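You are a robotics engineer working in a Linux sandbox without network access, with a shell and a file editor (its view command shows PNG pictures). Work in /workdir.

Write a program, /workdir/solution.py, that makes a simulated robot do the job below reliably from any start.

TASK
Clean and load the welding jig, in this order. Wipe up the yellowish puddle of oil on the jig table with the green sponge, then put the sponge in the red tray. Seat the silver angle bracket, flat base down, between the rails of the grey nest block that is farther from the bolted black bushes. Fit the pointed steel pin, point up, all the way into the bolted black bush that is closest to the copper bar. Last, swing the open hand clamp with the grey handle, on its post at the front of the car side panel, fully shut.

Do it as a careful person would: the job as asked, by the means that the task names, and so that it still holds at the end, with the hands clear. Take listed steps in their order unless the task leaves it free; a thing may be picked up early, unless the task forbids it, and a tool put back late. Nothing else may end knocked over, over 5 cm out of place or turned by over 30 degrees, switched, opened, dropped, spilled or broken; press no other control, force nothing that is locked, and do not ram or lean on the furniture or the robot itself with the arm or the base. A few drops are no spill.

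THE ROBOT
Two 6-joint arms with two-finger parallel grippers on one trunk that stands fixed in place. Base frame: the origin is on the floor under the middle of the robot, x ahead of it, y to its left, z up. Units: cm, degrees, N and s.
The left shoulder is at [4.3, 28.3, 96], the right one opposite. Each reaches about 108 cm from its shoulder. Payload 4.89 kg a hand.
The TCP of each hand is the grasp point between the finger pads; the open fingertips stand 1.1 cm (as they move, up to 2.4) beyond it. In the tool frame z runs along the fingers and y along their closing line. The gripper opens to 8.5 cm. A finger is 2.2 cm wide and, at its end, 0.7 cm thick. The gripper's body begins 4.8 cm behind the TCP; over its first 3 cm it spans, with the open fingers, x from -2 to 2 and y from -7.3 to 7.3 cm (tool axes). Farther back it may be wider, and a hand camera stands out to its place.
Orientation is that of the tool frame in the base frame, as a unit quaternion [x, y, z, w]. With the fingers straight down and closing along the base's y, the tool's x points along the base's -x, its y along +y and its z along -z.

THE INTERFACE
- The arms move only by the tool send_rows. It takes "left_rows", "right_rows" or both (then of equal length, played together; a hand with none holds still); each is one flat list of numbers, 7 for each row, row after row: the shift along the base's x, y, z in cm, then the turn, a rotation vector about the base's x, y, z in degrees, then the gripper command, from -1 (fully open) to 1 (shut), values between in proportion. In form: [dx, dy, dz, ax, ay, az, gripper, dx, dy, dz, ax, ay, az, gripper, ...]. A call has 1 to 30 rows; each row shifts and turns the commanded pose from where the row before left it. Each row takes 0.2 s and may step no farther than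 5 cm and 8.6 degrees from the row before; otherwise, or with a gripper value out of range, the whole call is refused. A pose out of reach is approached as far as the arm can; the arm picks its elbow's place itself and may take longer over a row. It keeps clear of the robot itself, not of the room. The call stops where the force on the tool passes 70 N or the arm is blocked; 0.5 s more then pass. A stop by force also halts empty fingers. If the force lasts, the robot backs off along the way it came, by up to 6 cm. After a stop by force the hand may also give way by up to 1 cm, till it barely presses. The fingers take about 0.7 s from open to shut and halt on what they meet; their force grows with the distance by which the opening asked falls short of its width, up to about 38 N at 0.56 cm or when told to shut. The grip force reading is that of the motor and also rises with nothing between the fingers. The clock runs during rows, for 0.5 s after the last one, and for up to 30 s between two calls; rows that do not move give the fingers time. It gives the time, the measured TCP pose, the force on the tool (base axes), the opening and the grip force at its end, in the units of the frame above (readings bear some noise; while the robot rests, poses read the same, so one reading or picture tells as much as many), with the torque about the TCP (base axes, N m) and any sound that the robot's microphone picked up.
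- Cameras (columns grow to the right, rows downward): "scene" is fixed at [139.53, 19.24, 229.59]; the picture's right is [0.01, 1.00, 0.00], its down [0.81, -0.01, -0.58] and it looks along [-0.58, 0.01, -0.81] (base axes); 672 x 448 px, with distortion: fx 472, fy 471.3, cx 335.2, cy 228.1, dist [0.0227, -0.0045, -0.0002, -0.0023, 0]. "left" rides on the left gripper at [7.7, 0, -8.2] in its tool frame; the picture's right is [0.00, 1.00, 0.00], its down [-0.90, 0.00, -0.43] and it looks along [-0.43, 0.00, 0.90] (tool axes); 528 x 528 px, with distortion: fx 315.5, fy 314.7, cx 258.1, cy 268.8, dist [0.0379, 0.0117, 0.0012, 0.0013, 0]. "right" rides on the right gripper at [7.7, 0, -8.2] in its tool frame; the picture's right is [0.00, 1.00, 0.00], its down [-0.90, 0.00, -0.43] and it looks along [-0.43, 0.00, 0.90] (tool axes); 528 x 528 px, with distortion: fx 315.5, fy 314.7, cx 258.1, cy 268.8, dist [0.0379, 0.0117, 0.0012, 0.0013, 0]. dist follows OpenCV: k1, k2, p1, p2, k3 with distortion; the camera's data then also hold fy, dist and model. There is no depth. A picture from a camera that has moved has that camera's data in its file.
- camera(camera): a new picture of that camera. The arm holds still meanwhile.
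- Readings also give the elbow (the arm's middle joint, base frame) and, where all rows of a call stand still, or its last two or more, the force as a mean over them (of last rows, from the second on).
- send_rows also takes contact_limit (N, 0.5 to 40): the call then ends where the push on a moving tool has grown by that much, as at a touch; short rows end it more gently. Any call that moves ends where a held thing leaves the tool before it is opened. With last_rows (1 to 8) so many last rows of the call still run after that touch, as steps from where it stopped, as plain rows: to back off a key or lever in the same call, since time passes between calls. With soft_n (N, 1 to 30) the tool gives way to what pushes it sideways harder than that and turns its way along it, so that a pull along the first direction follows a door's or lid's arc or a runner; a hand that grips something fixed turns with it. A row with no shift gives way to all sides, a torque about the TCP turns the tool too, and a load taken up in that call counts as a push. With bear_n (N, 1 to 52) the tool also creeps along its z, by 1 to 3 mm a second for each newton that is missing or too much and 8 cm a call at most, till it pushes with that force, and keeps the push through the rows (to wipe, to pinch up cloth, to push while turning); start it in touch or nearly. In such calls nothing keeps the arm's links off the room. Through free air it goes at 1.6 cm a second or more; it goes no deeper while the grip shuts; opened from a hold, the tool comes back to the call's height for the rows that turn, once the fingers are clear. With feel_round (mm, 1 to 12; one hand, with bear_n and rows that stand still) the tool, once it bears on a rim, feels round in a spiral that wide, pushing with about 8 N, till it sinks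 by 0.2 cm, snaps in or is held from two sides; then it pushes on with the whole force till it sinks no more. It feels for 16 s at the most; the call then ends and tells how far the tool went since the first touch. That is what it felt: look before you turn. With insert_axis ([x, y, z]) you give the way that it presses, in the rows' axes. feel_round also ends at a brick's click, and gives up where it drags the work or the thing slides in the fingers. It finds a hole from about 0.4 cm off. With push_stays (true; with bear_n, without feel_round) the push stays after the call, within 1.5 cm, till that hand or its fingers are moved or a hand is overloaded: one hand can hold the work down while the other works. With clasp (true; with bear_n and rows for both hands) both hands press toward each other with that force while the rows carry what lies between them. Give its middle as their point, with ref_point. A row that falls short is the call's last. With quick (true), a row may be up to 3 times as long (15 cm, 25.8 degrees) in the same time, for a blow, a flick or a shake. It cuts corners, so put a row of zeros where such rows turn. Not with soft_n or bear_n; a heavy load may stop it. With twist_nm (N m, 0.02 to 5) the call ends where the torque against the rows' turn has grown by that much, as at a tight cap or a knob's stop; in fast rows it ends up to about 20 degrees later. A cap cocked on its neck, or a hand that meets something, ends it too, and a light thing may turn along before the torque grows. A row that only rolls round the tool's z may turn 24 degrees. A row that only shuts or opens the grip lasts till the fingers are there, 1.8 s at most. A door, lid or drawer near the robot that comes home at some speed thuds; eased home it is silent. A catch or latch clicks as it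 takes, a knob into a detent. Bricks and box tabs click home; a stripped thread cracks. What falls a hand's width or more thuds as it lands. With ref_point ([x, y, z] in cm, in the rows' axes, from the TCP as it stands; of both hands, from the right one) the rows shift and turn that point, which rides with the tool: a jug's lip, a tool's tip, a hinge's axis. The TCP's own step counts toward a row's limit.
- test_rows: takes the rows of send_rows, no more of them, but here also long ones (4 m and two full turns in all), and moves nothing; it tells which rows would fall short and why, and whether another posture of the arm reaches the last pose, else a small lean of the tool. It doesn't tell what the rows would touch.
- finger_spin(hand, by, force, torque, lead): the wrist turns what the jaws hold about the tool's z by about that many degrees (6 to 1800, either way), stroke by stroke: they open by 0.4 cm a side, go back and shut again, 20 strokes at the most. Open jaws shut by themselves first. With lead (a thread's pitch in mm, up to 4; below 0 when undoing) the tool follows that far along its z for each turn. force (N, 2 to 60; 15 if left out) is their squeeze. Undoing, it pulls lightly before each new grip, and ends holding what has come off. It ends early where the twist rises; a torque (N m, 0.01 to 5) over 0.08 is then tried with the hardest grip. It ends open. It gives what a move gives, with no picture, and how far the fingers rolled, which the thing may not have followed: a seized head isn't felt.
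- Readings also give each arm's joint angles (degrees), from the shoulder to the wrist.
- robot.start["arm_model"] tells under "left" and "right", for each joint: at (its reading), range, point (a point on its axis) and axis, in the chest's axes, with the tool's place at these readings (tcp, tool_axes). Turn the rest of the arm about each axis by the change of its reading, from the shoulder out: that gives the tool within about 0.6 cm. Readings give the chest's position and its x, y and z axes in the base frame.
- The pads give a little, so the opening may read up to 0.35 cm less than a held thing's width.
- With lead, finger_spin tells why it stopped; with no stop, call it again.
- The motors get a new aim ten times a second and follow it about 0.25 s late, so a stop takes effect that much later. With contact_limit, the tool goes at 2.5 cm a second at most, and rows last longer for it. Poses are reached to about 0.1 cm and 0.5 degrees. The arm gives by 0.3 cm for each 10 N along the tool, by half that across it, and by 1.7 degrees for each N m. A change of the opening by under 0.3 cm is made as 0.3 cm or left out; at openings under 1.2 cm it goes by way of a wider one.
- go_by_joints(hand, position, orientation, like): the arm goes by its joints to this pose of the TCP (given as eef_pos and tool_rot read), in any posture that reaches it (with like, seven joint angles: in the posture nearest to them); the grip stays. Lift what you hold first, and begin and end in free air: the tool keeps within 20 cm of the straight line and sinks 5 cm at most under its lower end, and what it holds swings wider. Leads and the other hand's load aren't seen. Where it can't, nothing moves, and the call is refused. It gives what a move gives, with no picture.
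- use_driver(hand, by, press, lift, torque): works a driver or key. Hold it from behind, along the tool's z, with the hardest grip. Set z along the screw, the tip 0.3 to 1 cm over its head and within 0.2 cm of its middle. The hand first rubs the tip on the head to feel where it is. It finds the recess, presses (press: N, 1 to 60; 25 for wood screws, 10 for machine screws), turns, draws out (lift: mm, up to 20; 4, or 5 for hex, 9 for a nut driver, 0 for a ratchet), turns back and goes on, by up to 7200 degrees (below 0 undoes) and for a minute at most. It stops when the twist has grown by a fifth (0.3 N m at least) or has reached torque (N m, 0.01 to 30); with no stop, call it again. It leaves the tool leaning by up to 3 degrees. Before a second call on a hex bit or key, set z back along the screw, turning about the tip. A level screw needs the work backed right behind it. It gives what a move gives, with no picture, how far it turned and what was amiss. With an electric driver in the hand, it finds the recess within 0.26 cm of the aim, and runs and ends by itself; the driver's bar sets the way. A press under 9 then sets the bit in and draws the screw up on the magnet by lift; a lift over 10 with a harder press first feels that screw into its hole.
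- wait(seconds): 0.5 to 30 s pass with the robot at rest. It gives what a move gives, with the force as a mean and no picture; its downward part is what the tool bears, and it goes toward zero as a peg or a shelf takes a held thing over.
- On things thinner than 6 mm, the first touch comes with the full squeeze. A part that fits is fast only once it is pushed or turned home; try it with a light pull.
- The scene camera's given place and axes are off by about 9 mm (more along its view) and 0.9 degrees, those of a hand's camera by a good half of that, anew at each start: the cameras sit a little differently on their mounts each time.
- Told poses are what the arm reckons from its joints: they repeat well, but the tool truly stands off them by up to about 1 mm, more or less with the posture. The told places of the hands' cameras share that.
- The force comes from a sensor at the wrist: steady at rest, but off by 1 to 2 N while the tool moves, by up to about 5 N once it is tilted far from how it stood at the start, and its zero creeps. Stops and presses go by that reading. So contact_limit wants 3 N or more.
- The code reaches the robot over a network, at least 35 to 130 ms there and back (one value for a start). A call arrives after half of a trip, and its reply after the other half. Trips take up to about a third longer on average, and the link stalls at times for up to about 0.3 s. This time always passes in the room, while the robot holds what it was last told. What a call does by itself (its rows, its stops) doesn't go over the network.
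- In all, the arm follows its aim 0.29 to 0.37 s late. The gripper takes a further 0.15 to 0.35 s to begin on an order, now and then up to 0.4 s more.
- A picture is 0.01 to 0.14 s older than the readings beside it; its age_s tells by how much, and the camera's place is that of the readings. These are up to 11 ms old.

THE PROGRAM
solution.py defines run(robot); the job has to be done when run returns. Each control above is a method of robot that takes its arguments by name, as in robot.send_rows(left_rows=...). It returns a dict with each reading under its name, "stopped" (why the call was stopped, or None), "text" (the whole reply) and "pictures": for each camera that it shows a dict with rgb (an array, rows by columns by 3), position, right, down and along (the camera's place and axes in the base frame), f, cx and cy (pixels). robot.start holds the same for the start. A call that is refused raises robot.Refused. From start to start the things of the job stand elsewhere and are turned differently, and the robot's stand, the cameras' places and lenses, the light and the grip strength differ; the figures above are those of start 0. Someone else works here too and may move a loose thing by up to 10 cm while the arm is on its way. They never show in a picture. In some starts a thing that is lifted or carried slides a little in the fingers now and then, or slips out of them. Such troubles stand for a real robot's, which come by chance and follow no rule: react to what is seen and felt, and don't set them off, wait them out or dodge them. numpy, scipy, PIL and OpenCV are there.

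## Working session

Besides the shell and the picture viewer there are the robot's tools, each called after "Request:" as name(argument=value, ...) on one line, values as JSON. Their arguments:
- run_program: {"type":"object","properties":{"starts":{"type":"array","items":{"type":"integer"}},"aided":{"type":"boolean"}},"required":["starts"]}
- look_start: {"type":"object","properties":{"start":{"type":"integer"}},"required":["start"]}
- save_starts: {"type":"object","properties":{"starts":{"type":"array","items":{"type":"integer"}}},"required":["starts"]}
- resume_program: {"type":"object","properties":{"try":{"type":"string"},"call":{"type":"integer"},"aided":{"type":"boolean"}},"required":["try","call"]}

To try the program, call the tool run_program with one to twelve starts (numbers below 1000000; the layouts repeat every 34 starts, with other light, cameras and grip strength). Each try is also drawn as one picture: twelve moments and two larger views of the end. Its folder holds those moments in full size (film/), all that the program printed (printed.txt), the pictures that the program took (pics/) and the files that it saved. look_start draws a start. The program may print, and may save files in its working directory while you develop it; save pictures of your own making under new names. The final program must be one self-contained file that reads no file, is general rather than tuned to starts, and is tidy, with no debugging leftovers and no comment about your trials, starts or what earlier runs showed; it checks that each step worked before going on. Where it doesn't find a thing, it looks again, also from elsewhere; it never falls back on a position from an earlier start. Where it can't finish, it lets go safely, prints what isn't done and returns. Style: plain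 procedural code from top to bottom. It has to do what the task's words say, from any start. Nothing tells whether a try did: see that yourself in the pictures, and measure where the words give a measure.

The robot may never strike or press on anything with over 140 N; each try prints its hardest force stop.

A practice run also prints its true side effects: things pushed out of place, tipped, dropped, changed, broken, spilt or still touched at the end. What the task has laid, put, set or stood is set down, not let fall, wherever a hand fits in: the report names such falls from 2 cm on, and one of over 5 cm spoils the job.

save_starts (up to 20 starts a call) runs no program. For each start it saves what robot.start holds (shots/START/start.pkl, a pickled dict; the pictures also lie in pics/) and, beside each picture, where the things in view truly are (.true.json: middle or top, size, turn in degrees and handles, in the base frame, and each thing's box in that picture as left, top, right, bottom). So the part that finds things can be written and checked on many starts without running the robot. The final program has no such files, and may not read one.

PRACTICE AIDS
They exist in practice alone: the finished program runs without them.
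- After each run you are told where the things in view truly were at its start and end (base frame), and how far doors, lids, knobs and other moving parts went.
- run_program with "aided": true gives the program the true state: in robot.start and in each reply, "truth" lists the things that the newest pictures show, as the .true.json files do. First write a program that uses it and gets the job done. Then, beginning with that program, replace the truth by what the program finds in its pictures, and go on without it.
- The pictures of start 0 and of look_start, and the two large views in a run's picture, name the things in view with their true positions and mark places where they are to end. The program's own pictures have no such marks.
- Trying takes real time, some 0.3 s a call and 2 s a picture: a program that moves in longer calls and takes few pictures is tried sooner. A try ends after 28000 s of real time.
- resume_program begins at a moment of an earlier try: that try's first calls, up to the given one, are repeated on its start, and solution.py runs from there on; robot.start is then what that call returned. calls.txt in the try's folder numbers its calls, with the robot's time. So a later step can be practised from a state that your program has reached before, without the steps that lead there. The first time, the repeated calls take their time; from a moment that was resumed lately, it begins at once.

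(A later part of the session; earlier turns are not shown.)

```bash
cd /workdir && cat src/20_vision.py src/21_colour.py src/22_scan.py
```

```text
# ---------------------------------------------------------------- cameras

def make_view(name, picture):
    """A picture with its camera's data and the maps that the edge search needs."""
    left, _, right = np.linalg.svd(np.array([picture["right"], picture["down"], picture["along"]]).T)
    rgb = np.asarray(picture["rgb"], np.float32)
    smooth = cv2.GaussianBlur(np.sqrt(rgb + 12) * 24, (0, 0), 0.8)
    slopes = np.dstack([cv2.Sobel(smooth, cv2.CV_32F, 1, 0, ksize=1), cv2.Sobel(smooth, cv2.CV_32F, 0, 1, ksize=1)]) / 2
    return dict(name=name, rgb=rgb, slopes=slopes, told=(np.array(picture["position"], float), left @ right),
                focal=np.array([picture["f"], picture.get("fy", picture["f"])]),
                centre=np.array([picture["cx"], picture["cy"]]),
                dist=np.array(picture.get("dist", np.zeros(5)), float),
                clear=np.ones(rgb.shape[:2], np.uint8))


def camera_pose(view, mount=None):
    """The told pose of the camera, corrected by the measured error of its mount."""
    mount = state["mounts"][view["name"]] if mount is None else mount
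    return compose(view["told"], (mount[:3], turn(mount[3:])))


def project(view, points, mount=None):
    eye, axes = camera_pose(view, mount)
    local = (np.asarray(points) - eye) @ axes
    depth = np.maximum(local[..., 2], 0.1)
    x, y = np.clip(local[..., 0] / depth, -3, 3), np.clip(local[..., 1] / depth, -3, 3)
    k1, k2, p1, p2, k3 = view["dist"]
    r2 = np.minimum(x * x + y * y, 2.5)
    radial = 1 + r2 * (k1 + r2 * (k2 + r2 * k3))
    return np.stack([x * radial + 2 * p1 * x * y + p2 * (r2 + 2 * x * x),
                     y * radial + p1 * (r2 + 2 * y * y) + 2 * p2 * x * y], axis=-1) * view["focal"] + view["centre"]


def rays(view, pixels):
    eye, axes = camera_pose(view)
    ideal = (np.reshape(pixels, (-1, 1, 2)) - view["centre"]) / view["focal"]
    ideal = cv2.undistortPoints(ideal, np.eye(3), view["dist"]).reshape(-1, 2)
    along = np.c_[ideal, np.ones(len(ideal))] @ axes.T
    return eye, along / np.linalg.norm(along, axis=1, keepdims=True)


def on_level(view, pixels, height):
    eye, along = rays(view, pixels)
    return eye + along * (height - eye[2]) / np.minimum(along[:, 2:], -1e-3)


def sample(image, pixels):
    """Image values at an array (rows by columns by 2) of pixel places; zero outside."""
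    return cv2.remap(image, pixels.astype(np.float32), None, cv2.INTER_LINEAR)


def in_sight(view, points):
    pixels = project(view, np.atleast_2d(points))
    return sample(view["clear"], pixels[None])[0] > 0


def cover(view, corners, margin=5):
    """Mark the part of a picture that a convex solid hides."""
    outline = cv2.convexHull(project(view, corners).round().astype(np.int32))
    cv2.fillConvexPoly(view["clear"], outline, 0)
    cv2.polylines(view["clear"], [outline], True, 0, margin)


def cover_gripper(view, tool, opening):
    half, tip = opening / 2, fingertip_reach(opening)
    solids = [box((-2, 2), (-3.8, 3.8), (-7.5, -4.8))]
    for side in (-1, 1):
        solids.append(box((-1.1, 1.1), (side * half, side * (half + 0.75)), (tip - 3.8, tip)))
        solids.append(box((-1.4, 1.4), (side * (half + 0.3), side * (half + 1.5)), (tip - 5.5, tip - 2.2)))
        solids.append(np.vstack([box((-1.9, 1.9), (side * half, side * (half + 2.8)), (tip - 4.6, tip - 5.5)),
                                 box((-1.9, 1.9), (side * 0.9, side * 6.5), (-8.0,))]))
    for corners in solids:
        cover(view, corners @ tool[1].T + tool[0])
    view["clear"][:3] = view["clear"][-3:] = view["clear"][:, :3] = view["clear"][:, -3:] = 0


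# ---------------------------------------------------------------- fitting models to edges

def outline(model, pose, view, others=()):
    """Visible edge samples of a placed model: model points, pixels, image normals and weights."""
    eye = camera_pose(view)[0]
    index = visible_edges(model, (eye - pose[0]) @ pose[1])
    world = model["points"][index] @ pose[1].T + pose[0]
    keep = np.ones(len(index), bool) if view["clear"] is None or not len(index) else in_sight(view, world)
    for other, (place, axes) in others:
        keep &= ~hidden(other, (world - place) @ axes, (eye - place) @ axes)
    index, world = index[keep], world[keep]
    pixels = project(view, world)
    along = (project(view, world + 0.05 * model["tangents"][index] @ pose[1].T) - pixels) / 0.05
    scale = np.linalg.norm(along, axis=1) + 1e-9
    normals = np.c_[-along[:, 1], along[:, 0]] / scale[:, None]
    return model["points"][index], pixels, normals, scale * model["lengths"][index]


def edge_strength(view, pixels, normals):
    """Contrast across the normals, less the contrast along them, at pixels (samples by steps by 2)."""
    tangents = np.c_[normals[:, 1], -normals[:, 0]]
    slopes = sum(np.dstack([sample(view["slopes"][..., k:k + 3], pixels + shift * tangents[:, None]) for k in (0, 3)])
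                 for shift in (-1.3, 0, 1.3)) / 3
    across = slopes[..., :3] * normals[:, None, :1] + slopes[..., 3:] * normals[:, None, 1:]
    along = slopes[..., :3] * tangents[:, None, :1] + slopes[..., 3:] * tangents[:, None, 1:]
    return np.sqrt(np.mean(across ** 2, axis=2)), np.sqrt(np.mean(along ** 2, axis=2))


def match_edges(view, pixels, normals, reach):
    """Distance along each normal to the likeliest edge in the picture, and how clear that edge is (0 to 1)."""
    steps = np.arange(-reach - 1, reach + 1.01, 0.5)
    across, along = edge_strength(view, pixels[:, None] + steps[:, None] * normals[:, None], normals)
    clarity = np.clip((across - 1.5 * along - 0.5) / (across + 3), 0, 1)
    peaks = (across[:, 1:-1] >= across[:, :-2]) & (across[:, 1:-1] > across[:, 2:])
    merit = peaks * clarity[:, 1:-1] * np.exp(-0.5 * (steps[1:-1] / (0.7 * reach)) ** 2)
    rows, best = np.arange(len(pixels)), merit.argmax(axis=1) + 1
    before, peak, after = across[rows, best - 1], across[rows, best], across[rows, best + 1]
    fine = np.clip(0.5 * (after - before) / np.maximum(2 * peak - before - after, 1e-6), -0.5, 0.5)
    return steps[best] + 0.5 * fine, clarity[rows, best] * (merit.max(axis=1) > 0)


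def fit(model, pose, views, freedom, reaches=(6, 4, 3, 2, 2), others=()):
    """Refine a pose on the edges in the views; returns it with the share of its outline that was found.

    Each row of freedom is a way in which the pose may change (shift and turn, base axes).
    """
    freedom = np.array(freedom, float)
    score = 0.0
    for reach in reaches:
        slopes, gaps, weights, lengths = [], [], [], []
        for view in views:
            points, pixels, normals, length = outline(model, pose, view, others)
            if len(points) < 5:
                continue
            gap, clarity = match_edges(view, pixels, normals, reach)
            arms = points @ pose[1].T
            moves = [way[:3] + np.cross(np.radians(way[3:]), arms) for way in freedom]
            slopes.append(np.array([np.sum((project(view, pose[0] + arms + 0.01 * move) - pixels) * normals, axis=1)
                                    for move in moves]).T / 0.01)
            gaps.append(gap), weights.append(clarity), lengths.append(length)
        if not gaps:
            return pose, 0.0
        slopes, gaps, weights, lengths = map(np.concatenate, (slopes, gaps, weights, lengths))
        step = np.zeros(len(freedom))
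        for _ in range(6):
            trust = weights * lengths / (1 + ((gaps - slopes @ step) / (0.3 * reach)) ** 2)
            step = np.linalg.solve(slopes.T @ (slopes * trust[:, None]) + 2 * np.eye(len(step)),
                                   slopes.T @ (trust * gaps))
        change = step @ freedom
        pose = pose[0] + change[:3], turn(change[3:]) @ pose[1]
        found = np.minimum(2 * weights, 1) * np.exp(-0.5 * (gaps - slopes @ step) ** 2)
        score = found @ lengths / (lengths.sum() + 30)
    return pose, score


SLIDING = np.eye(6)[[0, 1]]
SHIFTING = np.eye(6)[[0, 1, 2]]
ON_TABLE = np.eye(6)[[0, 1, 5]]
LEVEL = np.eye(6)[[0, 1, 2, 5]]
ANY_WAY = np.eye(6)


# ---------------------------------------------------------------- colours

def tints(view):
    """Redness, blueness and brightness of each pixel, as logarithms relative to the pale background."""
    if "tints" not in view:
        levels = np.log(cv2.GaussianBlur(view["rgb"], (0, 0), 0.8) + 8)
        maps = np.dstack([levels[..., 0] - levels[..., 1], levels[..., 2] - levels[..., 1], levels[..., 1]])
        seen = maps[view["clear"] > 0]
        low, high = np.percentile(seen[:, 2], (45, 85))
        view["tints"] = maps - np.median(seen[(seen[:, 2] >= low) & (seen[:, 2] <= high)], axis=0)
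    return view["tints"]


def colour_mask(view, colour):
    red, blue, bright = np.moveaxis(tints(view), 2, 0)
    if colour == "green":
        mask = (red < -0.2) & (blue < -0.3) & (bright < -0.2)
    elif colour == "red":
        mask = (red > 0.95) & (blue > -0.75)
    elif colour == "copper":
        mask = (red > 0.33) & (red < 0.95) & (blue < -0.18) & (blue > -0.8) & (bright > -1.0)
    elif colour == "cyan":
        mask = (red < -0.42) & (blue > 0) & (bright > -0.45)
    else:
        mask = (bright < -1.0) & (np.abs(red) < 0.5) & (np.abs(blue) < 0.4)
    return (mask & (view["clear"] > 0)).astype(np.uint8)


def blobs(view, colour, least=20):
    """Patches of a colour, largest first, each with its border and whether it is wholly in sight."""
    borders, _ = cv2.findContours(cv2.morphologyEx(colour_mask(view, colour), cv2.MORPH_CLOSE, np.ones((3, 3))),
                                  cv2.RETR_EXTERNAL, cv2.CHAIN_APPROX_NONE)
    inner = cv2.erode(view["clear"], np.ones((5, 5)), borderValue=0)
    found = []
    for border in borders:
        moments, border = cv2.moments(border), border[:, 0]
        if moments["m00"] >= least:
            found.append(dict(area=moments["m00"], border=border.astype(float),
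                              middle=np.array([moments["m10"], moments["m01"]]) / moments["m00"],
                              whole=inner[border[:, 1], border[:, 0]].all()))
    return sorted(found, key=lambda blob: -blob["area"])


def meeting_point(sightings):
    """The point nearest to the rays of (view, pixel) pairs, and how far the worst ray misses it."""
    lines = [rays(view, pixel) for view, pixel in sightings]
    across = [np.eye(3) - np.outer(along, along) for _, along in lines]
    point = np.linalg.lstsq(sum(across), sum(m @ eye for m, (eye, _) in zip(across, lines)), rcond=None)[0]
    return point, max(np.linalg.norm(m @ (point - eye)) for m, (eye, _) in zip(across, lines))


def spot_in_space(views, colour, area):
    """Where two cameras agree on a patch of this colour and of about this area (cm2)."""
    best, place = 3.0, None
    for first, second in itertools.combinations(views, 2):
        for a, b in itertools.product(blobs(first, colour)[:6], blobs(second, colour)[:6]):
            sightings = [(first, a["middle"]), (second, b["middle"])]
            point, miss = meeting_point(sightings)
            offsets = [point - view["told"][0] for view in (first, second)]
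            sizes = [blob["area"] * (np.linalg.norm(offset) / view["focal"][0]) ** 2
                     for view, blob, offset in zip((first, second), (a, b), offsets)]
            cost = (0.5 * miss + np.abs(np.log(np.array(sizes) / area)).sum() + 10 / (1 + angle_between(*offsets))
                    + 0.7 * (not a["whole"]) + 0.7 * (not b["whole"]))
            if cost < best and offsets[0][2] < 0 and offsets[1][2] < 0 and np.linalg.norm(point[:2]) < 130:
                best, place = cost, point
    return place


def lay_patch(view, blob, height):
    """Centre, heading, length and width of the rectangle around a patch that lies at this height."""
    centre, (a, b), angle = cv2.minAreaRect(on_level(view, blob["border"], height)[:, :2].astype(np.float32))
    return at_height(centre, height), angle + 90 * (b > a), max(a, b), min(a, b)


# ---------------------------------------------------------------- searching for a model

def edge_maps(view, slack):
    """For 8 edge directions: how well an edge within slack pixels of each pixel fits that direction."""
    if ("edges", slack) not in view:
        maps = []
        for angle in np.arange(8) * np.pi / 8:
            along_x, along_y = view["slopes"][..., :3], view["slopes"][..., 3:]
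            across = np.sqrt(np.mean((along_x * np.cos(angle) + along_y * np.sin(angle)) ** 2, axis=2))
            along = np.sqrt(np.mean((along_y * np.cos(angle) - along_x * np.sin(angle)) ** 2, axis=2))
            clarity = cv2.blur(np.clip((across - 1.2 * along - 0.8) / (across + 2), 0, 1).astype(np.float32), (3, 3))
            maps.append(cv2.dilate(clarity, cv2.getStructuringElement(cv2.MORPH_ELLIPSE, (2 * slack + 1,) * 2)))
        maps = np.array(maps)
        view["edges", slack] = np.where(view["clear"] > 0, maps - 0.7 * maps.mean(axis=0), 0).astype(np.float32)
    return view["edges", slack]


def scan(model, pose, views, shifts, step):
    """How well the model's outline lies on edges for each of the shifts (a grid of this step) from pose."""
    total = np.zeros(len(shifts), np.float32)
    for view in views:
        points, _, normals, lengths = outline(model, pose, dict(view, clear=None))
        if len(points) < 5:
            continue
        chosen = np.searchsorted(np.cumsum(lengths), (np.arange(70) + 0.5) / 70 * lengths.sum())
        world = points[chosen] @ pose[1].T + pose[0]
        pixels = project(view, world)
        rates = np.stack([project(view, world + axis) - project(view, world - axis) for axis in np.eye(3)], axis=1) / 2
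        slack = int(np.clip(0.6 * step * view["focal"][0] / np.linalg.norm(pose[0] - view["told"][0]), 1, 6))
        maps = edge_maps(view, slack)
        bins = np.round(np.arctan2(normals[chosen, 1], normals[chosen, 0]) * 8 / np.pi).astype(int) % 8
        places = (pixels[:, None] + shifts @ rates + 0.5).astype(np.int32)
        total += maps[bins[:, None], np.clip(places[..., 1], 0, maps.shape[1] - 1),
                      np.clip(places[..., 0], 0, maps.shape[2] - 1)].mean(axis=0)
    return total / len(views)


def grid(step, *halves):
    return np.array(list(itertools.product(*[np.arange(-int(half / step), int(half / step) + 1) * step
                                             for half in halves])), float)


def search(model, guesses, views, shifts, step, freedom, keep=6, allowed=lambda pose: True):
    """Scan round each guessed pose and refine the best hits; returns (pose, score) pairs, best first."""
    hits = []
    for guess in guesses:
        scores = scan(model, guess, views, shifts, step)
        hits.append((scores.max(), shifted(guess, shifts[scores.argmax()])))
    hits = [pose for _, pose in sorted(hits, key=lambda hit: -hit[0]) if allowed(pose)][:keep]
    results = [fit(model, pose, views, freedom) for pose in hits]
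    return sorted([result for result in results if allowed(result[0])], key=lambda result: -result[1])
```

```bash
cd /workdir && cat src/30_arm.py src/40_survey.py
```

```text
# ---------------------------------------------------------------- the arms' reach

def read_arm(start, hand):
    """The six moving joints of an arm in the base frame, from the robot's own model."""
    model = start["arm_model"][hand]
    chest, axes = np.array(start["chest position"]), np.array(start["chest axes"])
    moving = [k for k, (low, high) in enumerate(model["range"]) if high > low]
    return dict(moving=moving, at=np.array(model["at"])[moving], limits=np.array(model["range"])[moving],
                points=np.array(model["point"])[moving] @ axes + chest,
                axes=np.array([unit(model["axis"][k]) for k in moving]) @ axes,
                tool=(np.array(model["tcp"]) @ axes + chest,
                      Rotation.from_matrix((np.array(model["tool_axes"]) @ axes).T).as_matrix()))


def arm_chain(hand, joints):
    """Tool pose, joint places and joint axes at these joint angles."""
    arm = state["arms"][hand]
    moved, points, axes = (np.zeros(3), np.eye(3)), [], []
    for point, axis, change in zip(arm["points"], arm["axes"], joints - arm["at"]):
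        points.append(moved[0] + moved[1] @ point)
        axes.append(moved[1] @ axis)
        rotation = turn(axis * change)
        moved = compose(moved, (point - rotation @ point, rotation))
    return compose(moved, arm["tool"]), np.array(points), np.array(axes)


def solve_arm(hand, pose, joints):
    """Joint angles near the given ones that reach pose, with the joints' places; None if there are none."""
    for _ in range(15):
        tool, points, axes = arm_chain(hand, joints)
        error = np.r_[pose[0] - tool[0], 20 * cv2.Rodrigues(pose[1] @ tool[1].T)[0].ravel()]
        if np.linalg.norm(error) < 0.1:
            return joints, points
        rates = np.c_[np.cross(axes, tool[0] - points), 20 * axes]
        step = np.degrees(np.linalg.solve(rates @ rates.T + 0.5 * np.eye(6), rates @ error))
        joints = joints + step * min(1, 20 / np.abs(step).max())
    return None


def joint_ease(hand, joints):
    """Degrees to the nearest joint limit, to the stretched elbow or to the straight wrist."""
    limits = state["arms"][hand]["limits"]
    return min((joints - limits[:, 0]).min(), (limits[:, 1] - joints).min(), joints[2] - 12,
               abs(wrap(joints[4], 180)) - 10)


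def gap_to(obstacles, points):
    """Distance (a lower bound) from each point to the nearest of the placed models."""
    gaps = np.full(len(points), 99.0)
    for model, (place, axes) in obstacles:
        local = (points - place) @ axes
        for faces in model["hulls"]:
            gaps = np.minimum(gaps, (local @ faces[:, :3].T + faces[:, 3]).max(axis=1))
    return gaps


def room_gap(pose, joint_places):
    """Least distance from the arm's links and the hand to the table, the posts and the car panel."""
    wrist, camera = pose[0] - 12 * pose[1][:, 2], pose[0] + pose[1] @ CAMERA_ON_TOOL
    forearm = np.linspace(joint_places[2], joint_places[3], 5)
    points = np.vstack([forearm, joint_places[4:], joint_places[5] - 10 * pose[1][:, 2], wrist, camera])
    radii = np.r_[np.full(len(points) - 2, 6.0), 4.5, 2.5]
    return min((points[:, 2] - state["table"] - radii).min(), (gap_to(state["room"], points) - radii).min())


def between(start, goal, step=4.0, other_way=False):
    """Poses along the straight line to goal, with the tool's lean and its spin blended separately."""
    leans, spins = [], []
    for _, axes in (start, goal):
        lean = swing(-Z, axes[:, 2])
        leans.append(turn_vector(lean))
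        spins.append(heading((lean.T @ axes @ FINGERS_DOWN)[:, 0]))
    spin = wrap(spins[1] - spins[0])
    spin -= 360 * np.sign(spin) * other_way
    count = int(max(np.linalg.norm(goal[0] - start[0]) / step,
                    (abs(spin) + np.linalg.norm(leans[1] - leans[0])) / 7.5)) + 1
    return [(start[0] + (goal[0] - start[0]) * share,
             turn(leans[0] + (leans[1] - leans[0]) * share) @ turn((spins[0] + spin * share) * Z) @ FINGERS_DOWN)
            for share in np.arange(1, count + 1) / count]


def follow(hand, poses, joints):
    """The arm's least ease along these poses (below zero: it cannot go there) and its last joint angles."""
    ease = 99.0
    for pose in poses:
        solved = solve_arm(hand, pose, joints)
        if solved is None:
            return -99.0, joints
        joints = solved[0]
        here = min(joint_ease(hand, joints), 8 * room_gap(pose, solved[1]))
        ease = min(ease, here)
        if here < -5:
            break
    return ease, joints


def plan(hand, stops, step=4.0):
    """A path from where the hand is through the stops, with its ease at and after the first stop."""
    pose, joints, path, least = state["aims"][hand], joint_angles(hand), [], 99.0
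    for number, stop in enumerate(stops):
        for other_way in (False, True):
            leg = between(pose, stop, step, other_way)
            ease, reached = follow(hand, leg, joints)
            if ease > -5 or angle_between(pose[1][:, 0], stop[1][:, 0]) < 5:
                break
        if number == 0 and ease > -5:
            ease = follow(hand, [stop], reached)[0]
        pose, joints, path, least = stop, reached, path + leg, min(least, ease)
        if least < 0:
            break
    return path, least


def rows_along(hand, path):
    rows = []
    for before, after in zip([state["aims"][hand]] + path, path):
        rows += [*(after[0] - before[0]), *turn_vector(after[1] @ before[1].T), state["grips"][hand]]
    return {hand + "_rows": [float(value) for value in rows]}


def robot_allows(hand, path):
    """Ask the robot whether the arm keeps clear of its own body along a path."""
    picks = np.unique(np.linspace(0, len(path) - 1, 30).round().astype(int))
    try:
        return "fall short" not in state["robot"].test_rows(**rows_along(hand, [path[k] for k in picks]))["text"]
    except state["robot"].Refused:
        return False


def easiest(hand, options, enough=15):
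    """Of several lists of stops, in order of liking, the first that is easy for the arm, else the easiest."""
    harder = []
    for stops in options:
        path, ease = plan(hand, stops, 8.0)
        if ease >= enough and robot_allows(hand, path):
            return stops
        if 0 < ease < enough:
            harder.append((ease, stops, path))
    for _, stops, path in sorted(harder, key=lambda option: -option[0]):
        if robot_allows(hand, path):
            return stops
    return None


# ---------------------------------------------------------------- moving

def note(reply):
    state["readings"].update(reply)
    state["heard"] += [line for line in reply["text"].splitlines() if line.startswith("heard")]
    return reply


def tool_pose(hand):
    readings = state["readings"]
    return np.array(readings[hand + "_eef_pos"]), Rotation.from_quat(readings[hand + "_tool_rot"]).as_matrix()


def joint_angles(hand):
    return np.array(state["readings"][hand + "_joint angles"])[state["arms"][hand]["moving"]]


def opening(hand):
    return state["readings"][hand + "_gripper_width"]


def tool_force(hand):
    return np.array(state["readings"][hand + "_contact_force"])


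def send(hand, path, **options):
    """Play a list of poses; returns why the hand stopped on the way, or None."""
    for first in range(0, len(path), 30):
        part, start = path[first:first + 30], state["aims"][hand]
        reply = note(state["robot"].send_rows(**rows_along(hand, part), **options))
        stopped = reply["stopped"] or ("out of reach" if "out of reach" in reply["text"] else None)
        measured, state["aims"][hand] = tool_pose(hand), part[-1]
        if stopped and "row's line" in stopped and np.allclose(start[1], part[-1][1], atol=1e-3):
            line = unit(part[-1][0] - start[0])
            state["aims"][hand] = shifted(start, line * (line @ (measured[0] - start[0])))
        elif stopped or "bear_n" in options or "soft_n" in options:
            state["aims"][hand] = measured
        if stopped:
            return stopped
    return None


def move(hand, goal, step=3.0, **options):
    """A short straight move; returns why the hand stopped on the way, or None."""
    return send(hand, between(state["aims"][hand], goal, step), **options)


def travel(hand, *stops, step=4.0):
    """A free move through the stops, which has to be within reach and has to arrive."""
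    path, ease = plan(hand, stops, step)
    if ease < -5:
        raise Trouble("a place is out of the arm's reach")
    stopped = send(hand, path)
    if stopped:
        raise Trouble(f"the {hand} hand did not arrive: {stopped}")


def set_opening(hand, width):
    state["grips"][hand] = float(np.clip(1 - 2 * width / FULL_OPENING, -1, 1))
    send(hand, [state["aims"][hand]])


def view_of(name, picture):
    view = make_view(name, picture)
    if name in state["arms"]:
        cover_gripper(view, tool_pose(name), opening(name))
    return view


def look(name):
    """A new picture, with the parts that the gripper hides marked."""
    return view_of(name, state["robot"].camera(camera=name)["pictures"][name])


def looking_pose(target, axes, distance, ahead=-12.0):
    """Tool pose that shows target from this distance, ahead degrees below the middle of the picture."""
    angle = np.radians(CAMERA_TILT + ahead)
    return target - axes @ (CAMERA_ON_TOOL + distance * np.array([-np.sin(angle), 0, np.cos(angle)])), axes


def outward(hand, point):
    """Heading from the arm's foot to a point."""
    return heading(point - state["arms"][hand]["points"][0])


def rise(hand, height):
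    here = state["aims"][hand]
    if here[0][2] < height - 0.1:
        move(hand, (at_height(here[0], height), here[1]))


def look_at(hand, target, distance, yaw, lean=0, ahead=-12.0):
    """Take a picture of target from the reachable pose that is nearest to this yaw and lean."""
    rise(hand, state["table"] + CRUISING_HEIGHT - 2)
    options = []
    for more, twist in sorted(itertools.product((0, 15, 30, 45), (0, 25, -25, 50, -50)), key=lambda o: o[0] + abs(o[1])):
        pose = looking_pose(target, tool_turn(yaw + twist, lean + more, outward(hand, target)), distance, ahead)
        options.append([(at_height(pose[0], max(pose[0][2], state["table"] + CRUISING_HEIGHT)), pose[1])])
    stops = easiest(hand, options, 8)
    if stops is None:
        raise Trouble("no reachable place to look from")
    travel(hand, *stops)
    return look(hand)


# ---------------------------------------------------------------- the survey

def first_look(start):
    """Rough places of the sponge and the tray, from the pictures of all cameras."""
    views = [view_of(name, picture) for name, picture in start["pictures"].items()]
    for hand, twist in ((None, 0), ("right", 0), ("left", 0), ("right", 45), ("left", -45), ("right", -90), ("left", 90)):
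        if hand:
            place, axes = state["aims"][hand]
            travel(hand, (place + Z * (twist == 0), turn(twist * Z) @ axes))
            views += [look(hand)] + [look("scene")] * (twist == 0)
        sponge, tray = spot_in_space(views, "green", 62), spot_in_space(views, "red", 210)
        if sponge is not None and tray is not None and abs(sponge[2] - tray[2]) < 10:
            return sponge, tray
    raise Trouble("the sponge and the tray are not in sight")


def overview(hand, ends, back):
    """Pictures from high above the front strip of the table, between two of its places."""
    return [look_at(hand, at_height(place + 12 * direction(back), state["table"]), 46, back, 0, -10) for place in ends]


def blue_dots(view):
    """Pixels of the small blue dots, to a fraction of a pixel."""
    dots = []
    redness = tints(view)[..., 0]
    for blob in blobs(view, "cyan", 3):
        if blob["whole"] and blob["area"] < 900:
            patch = cv2.circle(np.zeros(redness.shape, np.uint8), blob["middle"].round().astype(int).tolist(),
                               int(np.sqrt(blob["area"]) + 3), 1, -1) > 0
            depth = np.clip((np.percentile(redness[patch], 70) - redness[patch]) / np.ptp(redness[patch]) - 0.25, 0, 0.4)
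            dots.append(np.average(np.argwhere(patch), axis=0, weights=depth + 1e-9)[::-1])
    return dots


def find_nests(views):
    """Both nest blocks, by the blue dots in their pockets."""
    points = []
    for first, second in itertools.combinations(views, 2):
        for a, b in itertools.product(blue_dots(first), blue_dots(second)):
            point, miss = meeting_point([(first, a), (second, b)])
            if miss < 1.0 and abs(point[2] - state["table"] - NEST_HEIGHT) < 8 \
                    and all(np.linalg.norm(point - other) > 8 for other in points):
                points.append(point)
    return points


def calibrate(hand, views, dots):
    """Find the error of the hand camera's mount, and the dots' true places, from many views of the dots."""
    sightings = [(view, k, pixel) for view in views for pixel in blue_dots(view) for k, dot in enumerate(dots)
                 if np.linalg.norm(on_level(view, pixel, dot[2])[0] - dot) < 4]

    def misfit(values):
        places = values[6:].reshape(-1, 3)
        errors = [(project(view, places[k], values[:6]) - pixel) * np.linalg.norm(places[k] - view["told"][0])
                  / view["focal"][0] / 0.04 for view, k, pixel in sightings]
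        return np.r_[np.ravel(errors), values[:6] / 0.5, (places[0, 2] - places[1, 2]) / 0.05]

    result = least_squares(misfit, np.r_[state["mounts"][hand], np.ravel(dots)], loss="soft_l1", f_scale=2)
    state["mounts"][hand] = result.x[:6]
    dots = result.x[6:].reshape(-1, 3)
    state["table"] = dots[:, 2].mean() - NEST_HEIGHT - 0.05
    return dots, len(sightings), np.median(np.abs(result.fun)) * 0.04


def away_from_robot(a, b):
    """Heading, square to the line through two places, that leads away from the robot."""
    square = np.cross(b - a, Z)
    return heading(square * np.sign(square @ a))


def fit_nest(dot, views):
    near = [view for view in views if in_sight(view, dot)[0]]
    guesses = [(dot - 0.05 * Z, turn(yaw * Z)) for yaw in range(0, 180, 6)]
    return search(NEST, guesses, near, grid(0.4, 0, 0, 0), 0.4, ON_TABLE, keep=3)[0]


def find_copper(views):
    for view in views:
        for blob in blobs(view, "copper", 200):
            centre, yaw, length, width = lay_patch(view, blob, state["table"] + 2.5)
            if blob["whole"] and 12 < length < 20 and 3.5 < width < 9:
                return fit(COPPER, (at_height(centre, state["table"]), turn(yaw * Z)), [view], ON_TABLE, (9, 6, 3))[0]
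    return None


def find_bushes(views, middle):
    """The black bushes that are bolted to the table, found among the dark patches."""
    places, bushes = [], []
    for view in views:
        dark = cv2.distanceTransform(cv2.morphologyEx(colour_mask(view, "black"), cv2.MORPH_CLOSE, np.ones((3, 3))),
                                     cv2.DIST_L2, 5)
        for pixel in np.argwhere((dark > 5) & (dark == cv2.dilate(dark, np.ones((15, 15))))):
            place = on_level(view, pixel[::-1], state["table"] + 2)[0]
            distance = np.linalg.norm(place - view["told"][0])
            if distance < 75 and -35 < (place - middle) @ direction(state["back"]) < 12 \
                    and 1.3 < dark[tuple(pixel)] * distance / view["focal"][0] < 3.0 \
                    and all(np.linalg.norm(place - other) > 2.5 for other in places):
                places.append(place)
    for place in places:
        near = sorted([view for view in views if in_sight(view, place)[0]],
                      key=lambda view: np.linalg.norm(place - view["told"][0]))[:3]
        guesses = [(at_height(place, state["table"]), turn(yaw * Z)) for yaw in range(0, 180, 15)]
        pose, score = search(BUSH, guesses, near, grid(0.25, 2, 2, 0), 0.25, ON_TABLE, keep=3)[0]
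        trace("bush", pose[0], score) if score > 0.3 else 0
        if score > 0.45 and all(np.linalg.norm(pose[0] - other[0]) > 3 for other in bushes):
            bushes.append(pose)
    return bushes


def survey(start):
    """Find the fixed parts of the jig and calibrate the camera of the hand that works on the table."""
    sponge, tray = first_look(start)
    state["table"] = sponge[2] - 2
    hand = min(state["arms"], key=lambda name: np.linalg.norm(state["arms"][name]["points"][0] - sponge))
    back, along = away_from_robot(sponge, tray), unit(flat(sponge - tray))
    views = overview(hand, [(sponge + tray) / 2, sponge + 8 * along], back)
    dots = find_nests(views)
    for place in (sponge - 10 * along, sponge + 22 * along, tray):
        if len(dots) < 2:
            views += overview(hand, [place], back)
            dots = find_nests(views)
    if len(dots) != 2:
        raise Trouble("the two nest blocks were not found")

    state["table"] = np.mean(dots, axis=0)[2] - NEST_HEIGHT
    back = away_from_robot(*dots)
    dots.sort(key=lambda dot: np.linalg.norm(dot - state["arms"][hand]["points"][0]))
    state["room"] = [(BACK_OF_JIG, (at_height(dots[0], state["table"]), turn((back - 90) * Z)))]
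    close = [look_at(hand, dots[k], distance, back + twist, lean, ahead) for k, distance, twist, lean, ahead in (
        (1, 24, 0, 25, -20), (1, 23, -80, 0, -10), (0, 24, -150, 20, 0), (0, 22, 0, 35, -5), (0, 24, 60, 0, -22))]
    dots, count, error = calibrate(hand, views + close, dots)
    trace("calibration", state["mounts"][hand], dots.ravel(), count, error)
    if count < 6 or error > 0.1:
        raise Trouble("the hand camera could not be calibrated")
    state["back"] = away_from_robot(*dots)
    nests = [fit_nest(dot, close)[0] for dot in dots]

    views += close
    middle, along = dots.mean(axis=0), unit(dots[1] - dots[0])
    for place in (middle, dots[1] + 16 * along, dots[0] - 16 * along, dots[1] + 30 * along):
        views.append(look_at(hand, at_height(place, state["table"]), 36, state["back"], 10))
        copper, bushes = find_copper(views), find_bushes(views, middle)
        if copper is not None and len(bushes) >= 2:
            break
    if copper is None or not bushes:
        raise Trouble("the copper bar or the bushes were not found")
    bushes.sort(key=lambda bush: np.linalg.norm(bush[0] - copper[0]))
    nests.sort(key=lambda nest: -min(np.linalg.norm(nest[0] - bush[0]) for bush in bushes))
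    state["fixed"] = [(COPPER, copper)] + [(NEST, nest) for nest in nests] + [(BUSH, bush) for bush in bushes]
    state["strip"] = [at_height(middle - 20 * direction(state["back"]) + shift * along, state["table"])
                      for shift in (-32, 0, 28)]
    state["front"] = at_height(middle + 11 * direction(state["back"]), state["table"] + 46)
    state["things"] = {"sponge": (sponge, np.eye(3)), "tray": (tray, np.eye(3))}
    for name in MODELS:
        pose = recognise(name, views[:2])
        if pose is not None:
            state["things"][name] = pose
    return hand, nests[0], bushes[0], views[:2]
```

```bash
cd /workdir && cat src/50_find.py src/60_handle.py
```

```text
# ---------------------------------------------------------------- finding the loose things

def neighbours(*but):
    """The placed models of all that is known to be on the table, but for the named things."""
    return state["fixed"] + [(MODELS[name], pose) for name, pose in state["things"].items() if name not in but]


def middle_of(model, pose):
    return pose[0] + pose[1] @ (model["corners"].min(axis=0) + model["corners"].max(axis=0)) / 2


def resting(model, axes, place, level):
    """The pose in which a model, turned like this, lies on a level with its middle over place."""
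    origin = place - middle_of(model, (np.zeros(3), axes))
    return at_height(origin, level - (model["corners"] @ axes[2]).min()), axes


def ways_to_lie(name, fallen):
    """The turns in which the bracket or the pin can rest on the table."""
    if name == "pin":
        return [turn(yaw * Z) @ turn(97 * Y) for yaw in range(0, 360, 10)] if fallen else [np.eye(3)]
    tips = (-90, 146) if fallen else (0,)
    return [turn(yaw * Z) @ turn(tip * X) for tip in tips for yaw in range(0, 360, 10)]


def free_standing(model, pose):
    """Whether a pose keeps the model out of the fixed parts."""
    inside = (model["corners"] + middle_of(model, (np.zeros(3), np.eye(3)))) / 2
    return gap_to(state["fixed"], inside @ pose[1].T + pose[0]).min() > 0


def recognise_by_colour(name, views):
    colour, top, least, most = {"sponge": ("green", 2.5, 25, 110), "tray": ("red", 3.0, 70, 330)}[name]
    model, results = MODELS[name], []
    for view in views:
        for blob in blobs(view, colour, 300)[:2]:
            centre, yaw, length, width = lay_patch(view, blob, state["table"] + top)
            if least < length * width < most:
                guesses = [(at_height(centre, state["table"]), turn((yaw + twist) * Z))
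                           for twist in ((0,) if blob["whole"] else range(-90, 90, 10))]
                reach = 1.5 if blob["whole"] else 7
                results += search(model, guesses, [view], grid(0.5, reach, reach, 0), 0.5, ON_TABLE, keep=3)[:1]
    return max(results, key=lambda result: result[1], default=(None, 0))


def recognise_by_shape(name, views, fallen, around):
    model, results = MODELS[name], []
    tiles = grid(10, 10, 10, 0) + around if around is not None else \
        grid(10, 60, 20, 0) @ turn((state["back"] - 90) * Z).T + state["strip"][1] + 3 * direction(state["back"])
    guesses = [[] for _ in views]
    for tile in tiles:
        probes = grid(4, 4, 4, 0) + at_height(tile, state["table"] + 2)
        merits = [in_sight(view, probes).sum() - np.linalg.norm(tile - view["told"][0]) / 30 for view in views]
        if max(merits) > 0:
            guesses[np.argmax(merits)] += [resting(model, axes, tile, state["table"]) for axes in ways_to_lie(name, fallen)]
    for view, poses in zip(views, guesses):
        for pose, _ in search(model, poses, [view], grid(0.4, 6, 6, 0), 0.4, ON_TABLE, 8, lambda pose: free_standing(model, pose))[:3]:
            if looks_right(name, pose, view):
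                results.append(fit(model, pose, views, ON_TABLE, (3, 2)))
    return max(results, key=lambda result: result[1], default=(None, 0))


def looks_right(name, pose, view):
    """The pin is dark steel all over; the bracket is bright."""
    inside = np.linspace(Z * 3.3, Z * 6, 8) if name == "pin" else grid(1, 3, 2, 0) + 0.25 * Z
    points = inside @ pose[1].T + pose[0]
    red, blue, bright = np.median(sample(tints(view), project(view, points)[None])[0], axis=0)
    return abs(red) < 0.3 and abs(blue) < 0.2 and (-1.3 < bright < -0.15 if name == "pin" else bright > -0.9)


def recognise(name, views, around=None, fallen=False):
    """The pose of a loose thing in these views (near a place, or anywhere on the table), or None."""
    if name in ("sponge", "tray"):
        pose, score = recognise_by_colour(name, views)
    else:
        pose, score = recognise_by_shape(name, views, fallen, around)
    trace("recognise", name, fallen, None if pose is None else pose[0], round(score, 2))
    return pose if score > GOOD_FIT[name] else None


GOOD_FIT = {"sponge": 0.3, "tray": 0.2, "bracket": 0.38, "pin": 0.42}


def look_with(hand, held, *aim):
    """A picture of a place, with what the hand holds marked as hiding it."""
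    view = look_at(hand, *aim)
    if held:
        cover(view, MODELS[held[0]]["corners"] @ compose(tool_pose(hand), held[1])[1].T
              + compose(tool_pose(hand), held[1])[0], 25)
    return view


def locate(hand, name, held=None):
    """Where a loose thing is now: look where it was last seen, then all over the table."""
    model, back = MODELS[name], state["back"]
    distance, lean, ahead = {"tray": (36, 10, -24), "pin": (24, 20, -12)}.get(name, (27, 0, -14))
    for attempt in range(3):
        guess = state["things"].get(name) if attempt == 0 else None
        if guess is None:
            views = [look_with(hand, held, place + 3 * direction(back), 44, back + 20 * (attempt == 2), 0, -20)
                     for place in state["strip"]]
            guess = recognise(name, views) or recognise(name, views, fallen=True)
            if guess is None:
                continue
        views = [look_with(hand, held, middle_of(model, guess), distance, back + 35 * attempt, lean, ahead)]
        pose, score = fit(model, guess, views, ON_TABLE)
        trace("locate", name, pose[0], round(score, 2))
        if name in ("sponge", "tray") or score < GOOD_FIT[name] + 0.1 or not looks_right(name, pose, views[0]):
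            pose = recognise(name, views, guess[0]) or recognise(name, views, guess[0], fallen=True)
        if pose is not None:
            state["things"][name] = pose
            return pose
    raise Trouble(f"the {name} was not found")


def still_there(hand, name, freedom=ON_TABLE):
    """Look from where the hand is whether a thing lies as last seen, and note its exact pose."""
    view, before = look(hand), state["things"][name]
    pose, score = fit(MODELS[name], before, [view], freedom, (9, 6, 4, 3, 2, 2))
    trace("still", name, pose[0] - before[0], round(score, 2))
    if score < GOOD_FIT[name] or np.linalg.norm(pose[0] - before[0]) > 0.8:
        return False
    state["things"][name] = pose
    return True


# ---------------------------------------------------------------- picking up and carrying

def hand_gap(pose, width, obstacles):
    """Least distance from the fingers, the gripper's body and the camera to the obstacles."""
    tip, outer = fingertip_reach(width), width / 2 + 0.75
    points = np.vstack([box((-1.1, 0, 1.1), (-outer, -width / 2, width / 2, outer), (tip, tip - 1.2, tip - 2.4)),
                        box((-1.5, 1.5), (-outer - 0.8, outer + 0.8), (tip - 2.4, tip - 3.6)),
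                        box((-2, 2), (-outer - 2.2, outer + 2.2), (tip - 4.8,)),
                        box((-3, 0, 3), (-7.3, -3.5, 0, 3.5, 7.3), (-6.5,)),
                        box((-2, 2), (-2.5, 2.5), (-2, 1.5)) + CAMERA_ON_TOOL]) @ pose[1].T + pose[0]
    return min(gap_to(obstacles, points).min(), points[:, 2].min() - state["table"])


def passing_height(name, start, goal, radius):
    """Height of the tallest thing that stands beside the straight way between two places."""
    way = np.linspace(at_height(start, state["table"] + 0.5), at_height(goal, state["table"] + 0.5), 40)
    return max([state["table"]] + [(model["corners"] @ pose[1][2]).max() + pose[0][2] for model, pose in neighbours(name)
                                   if gap_to([(model, pose)], way).min() < radius])


def carrying_stops(name, grasp, start, goal, radius, clearance=1.2):
    """Tool poses that lift a thing from start, clear of its neighbours, and bring it over goal."""
    model = MODELS[name]
    level = passing_height(name, start[0], goal[0], radius) + clearance
    stops = []
    for pose in (start, goal):
        bottom = (model["corners"] @ pose[1][2]).min() + pose[0][2]
        stops.append(compose(shifted(pose, Z * max(level - bottom, 0)), invert(grasp)))
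    return stops


def lower_to_touch(hand, goal, force, step=0.3):
    """Go down to goal unless something is touched first; returns whether it was."""
    return move(hand, goal, step, contact_limit=force) is not None


def let_go(hand, width, lift=0):
    """Open the fingers a little, and take the hand straight up and clear."""
    set_opening(hand, width)
    state["held"] = None
    rise(hand, max(state["table"] + CRUISING_HEIGHT - 2, state["aims"][hand][0][2] + lift))


def holds(hand, name):
    """Whether the fingers stand at the width of the thing and press on it."""
    least, most = {"sponge": (1.5, 6.5), "bracket": (0.08, 0.7), "pin": (1.2, 2.8)}[name]
    force = state["readings"][hand + "_grasp_force"]
    return least < opening(hand) < most and force > (2.5 if name == "sponge" else 8)


def reach_for(hand, name, grips, width, hover, onward=lambda grip: []):
    """Bring the open fingers round a thing; returns False if it is no longer where it was seen.

    grips are the tool's possible poses in the thing's own frame, best first.
    """
    pose, others = state["things"][name], neighbours(name)
    options = []
    for grip in grips:
        grasp = compose(pose, grip)
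        if min(hand_gap(shifted(grasp, lift * Z), width, others) for lift in (0, 1.5)) > 0.15:
            options.append([shifted(grasp, hover * Z), grasp] + onward(grip))
    stops = easiest(hand, options)
    if stops is None:
        raise Trouble(f"there is no room to take the {name}")
    grip = compose(invert(pose), stops[1])
    above = at_height(stops[0][0], max(stops[0][0][2], state["table"] + CRUISING_HEIGHT - 2)), stops[0][1]
    travel(hand, above)
    set_opening(hand, width)
    freedom = SLIDING if name == "pin" and pose[1][2, 2] > 0.99 else ON_TABLE
    if not still_there(hand, name, freedom):
        return False
    grasp = compose(state["things"][name], grip)
    if move(hand, shifted(grasp, min(hover, above[0][2] - grasp[0][2]) * Z)) or lower_to_touch(hand, grasp, 5, 0.5):
        return False
    if not still_there(hand, name, freedom):
        return False
    grasp = compose(state["things"][name], grip)
    if np.linalg.norm(flat(grasp[0] - tool_pose(hand)[0])) > 0.15:
        move(hand, grasp)
    return True


def in_hand(hand, name, grasp, view):
    """The held thing's pose in the tool's frame: as before unless it has slid; None if it has slipped out."""
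    if not holds(hand, name):
        return None
    tool, model = tool_pose(hand), MODELS[name]
    before = compose(tool, grasp)
    between_pads = [np.r_[tool[1][:, 0], 0, 0, 0], np.r_[tool[1][:, 2], 0, 0, 0], np.r_[0, 0, 0, tool[1][:, 1]]]
    pose, score = fit(model, before, [view], between_pads)
    if score < 0.52:
        guesses = [compose(compose(tool, (Z, turn(angle * Y))), shifted(grasp, -Z)) for angle in range(-36, 37, 4)]
        shifts = grid(0.15, 1.8, 0, 1.8) @ tool[1].T
        found = search(model, guesses, [view], shifts, 0.15, between_pads, 4)
        pose, score = max(found + [(pose, score)], key=lambda result: result[1])
    slide, twist = pose[0] - before[0], turn_vector(pose[1] @ before[1].T)
    trace("in hand", name, round(score, 2), slide @ tool[1], twist @ tool[1])
    if score < 0.3 or (np.linalg.norm(slide) < 0.15 and np.linalg.norm(twist) < 1.5):
        return grasp
    return compose(invert(tool), pose)


def line_up(hand, grasp, wanted):
    """Bring the held thing to a pose, and correct the small error with which the arm settles there."""
    move(hand, compose(wanted, invert(grasp)), 1.0)
    for _ in range(8):
        miss = flat(wanted[0] - compose(tool_pose(hand), grasp)[0])
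        if np.linalg.norm(miss) < 0.035:
            break
        move(hand, shifted(state["aims"][hand], 0.7 * miss))
    trace("lined up", _, miss)


def spiral(step):
    """Sideways nudges that try the middle twice and then ever wider rings round it."""
    rings = [ring * step * direction(angle + 45 * ring) for ring in (1, 2) for angle in range(0, 360, 90 // ring)]
    return [np.zeros(3)] * 2 + rings
```

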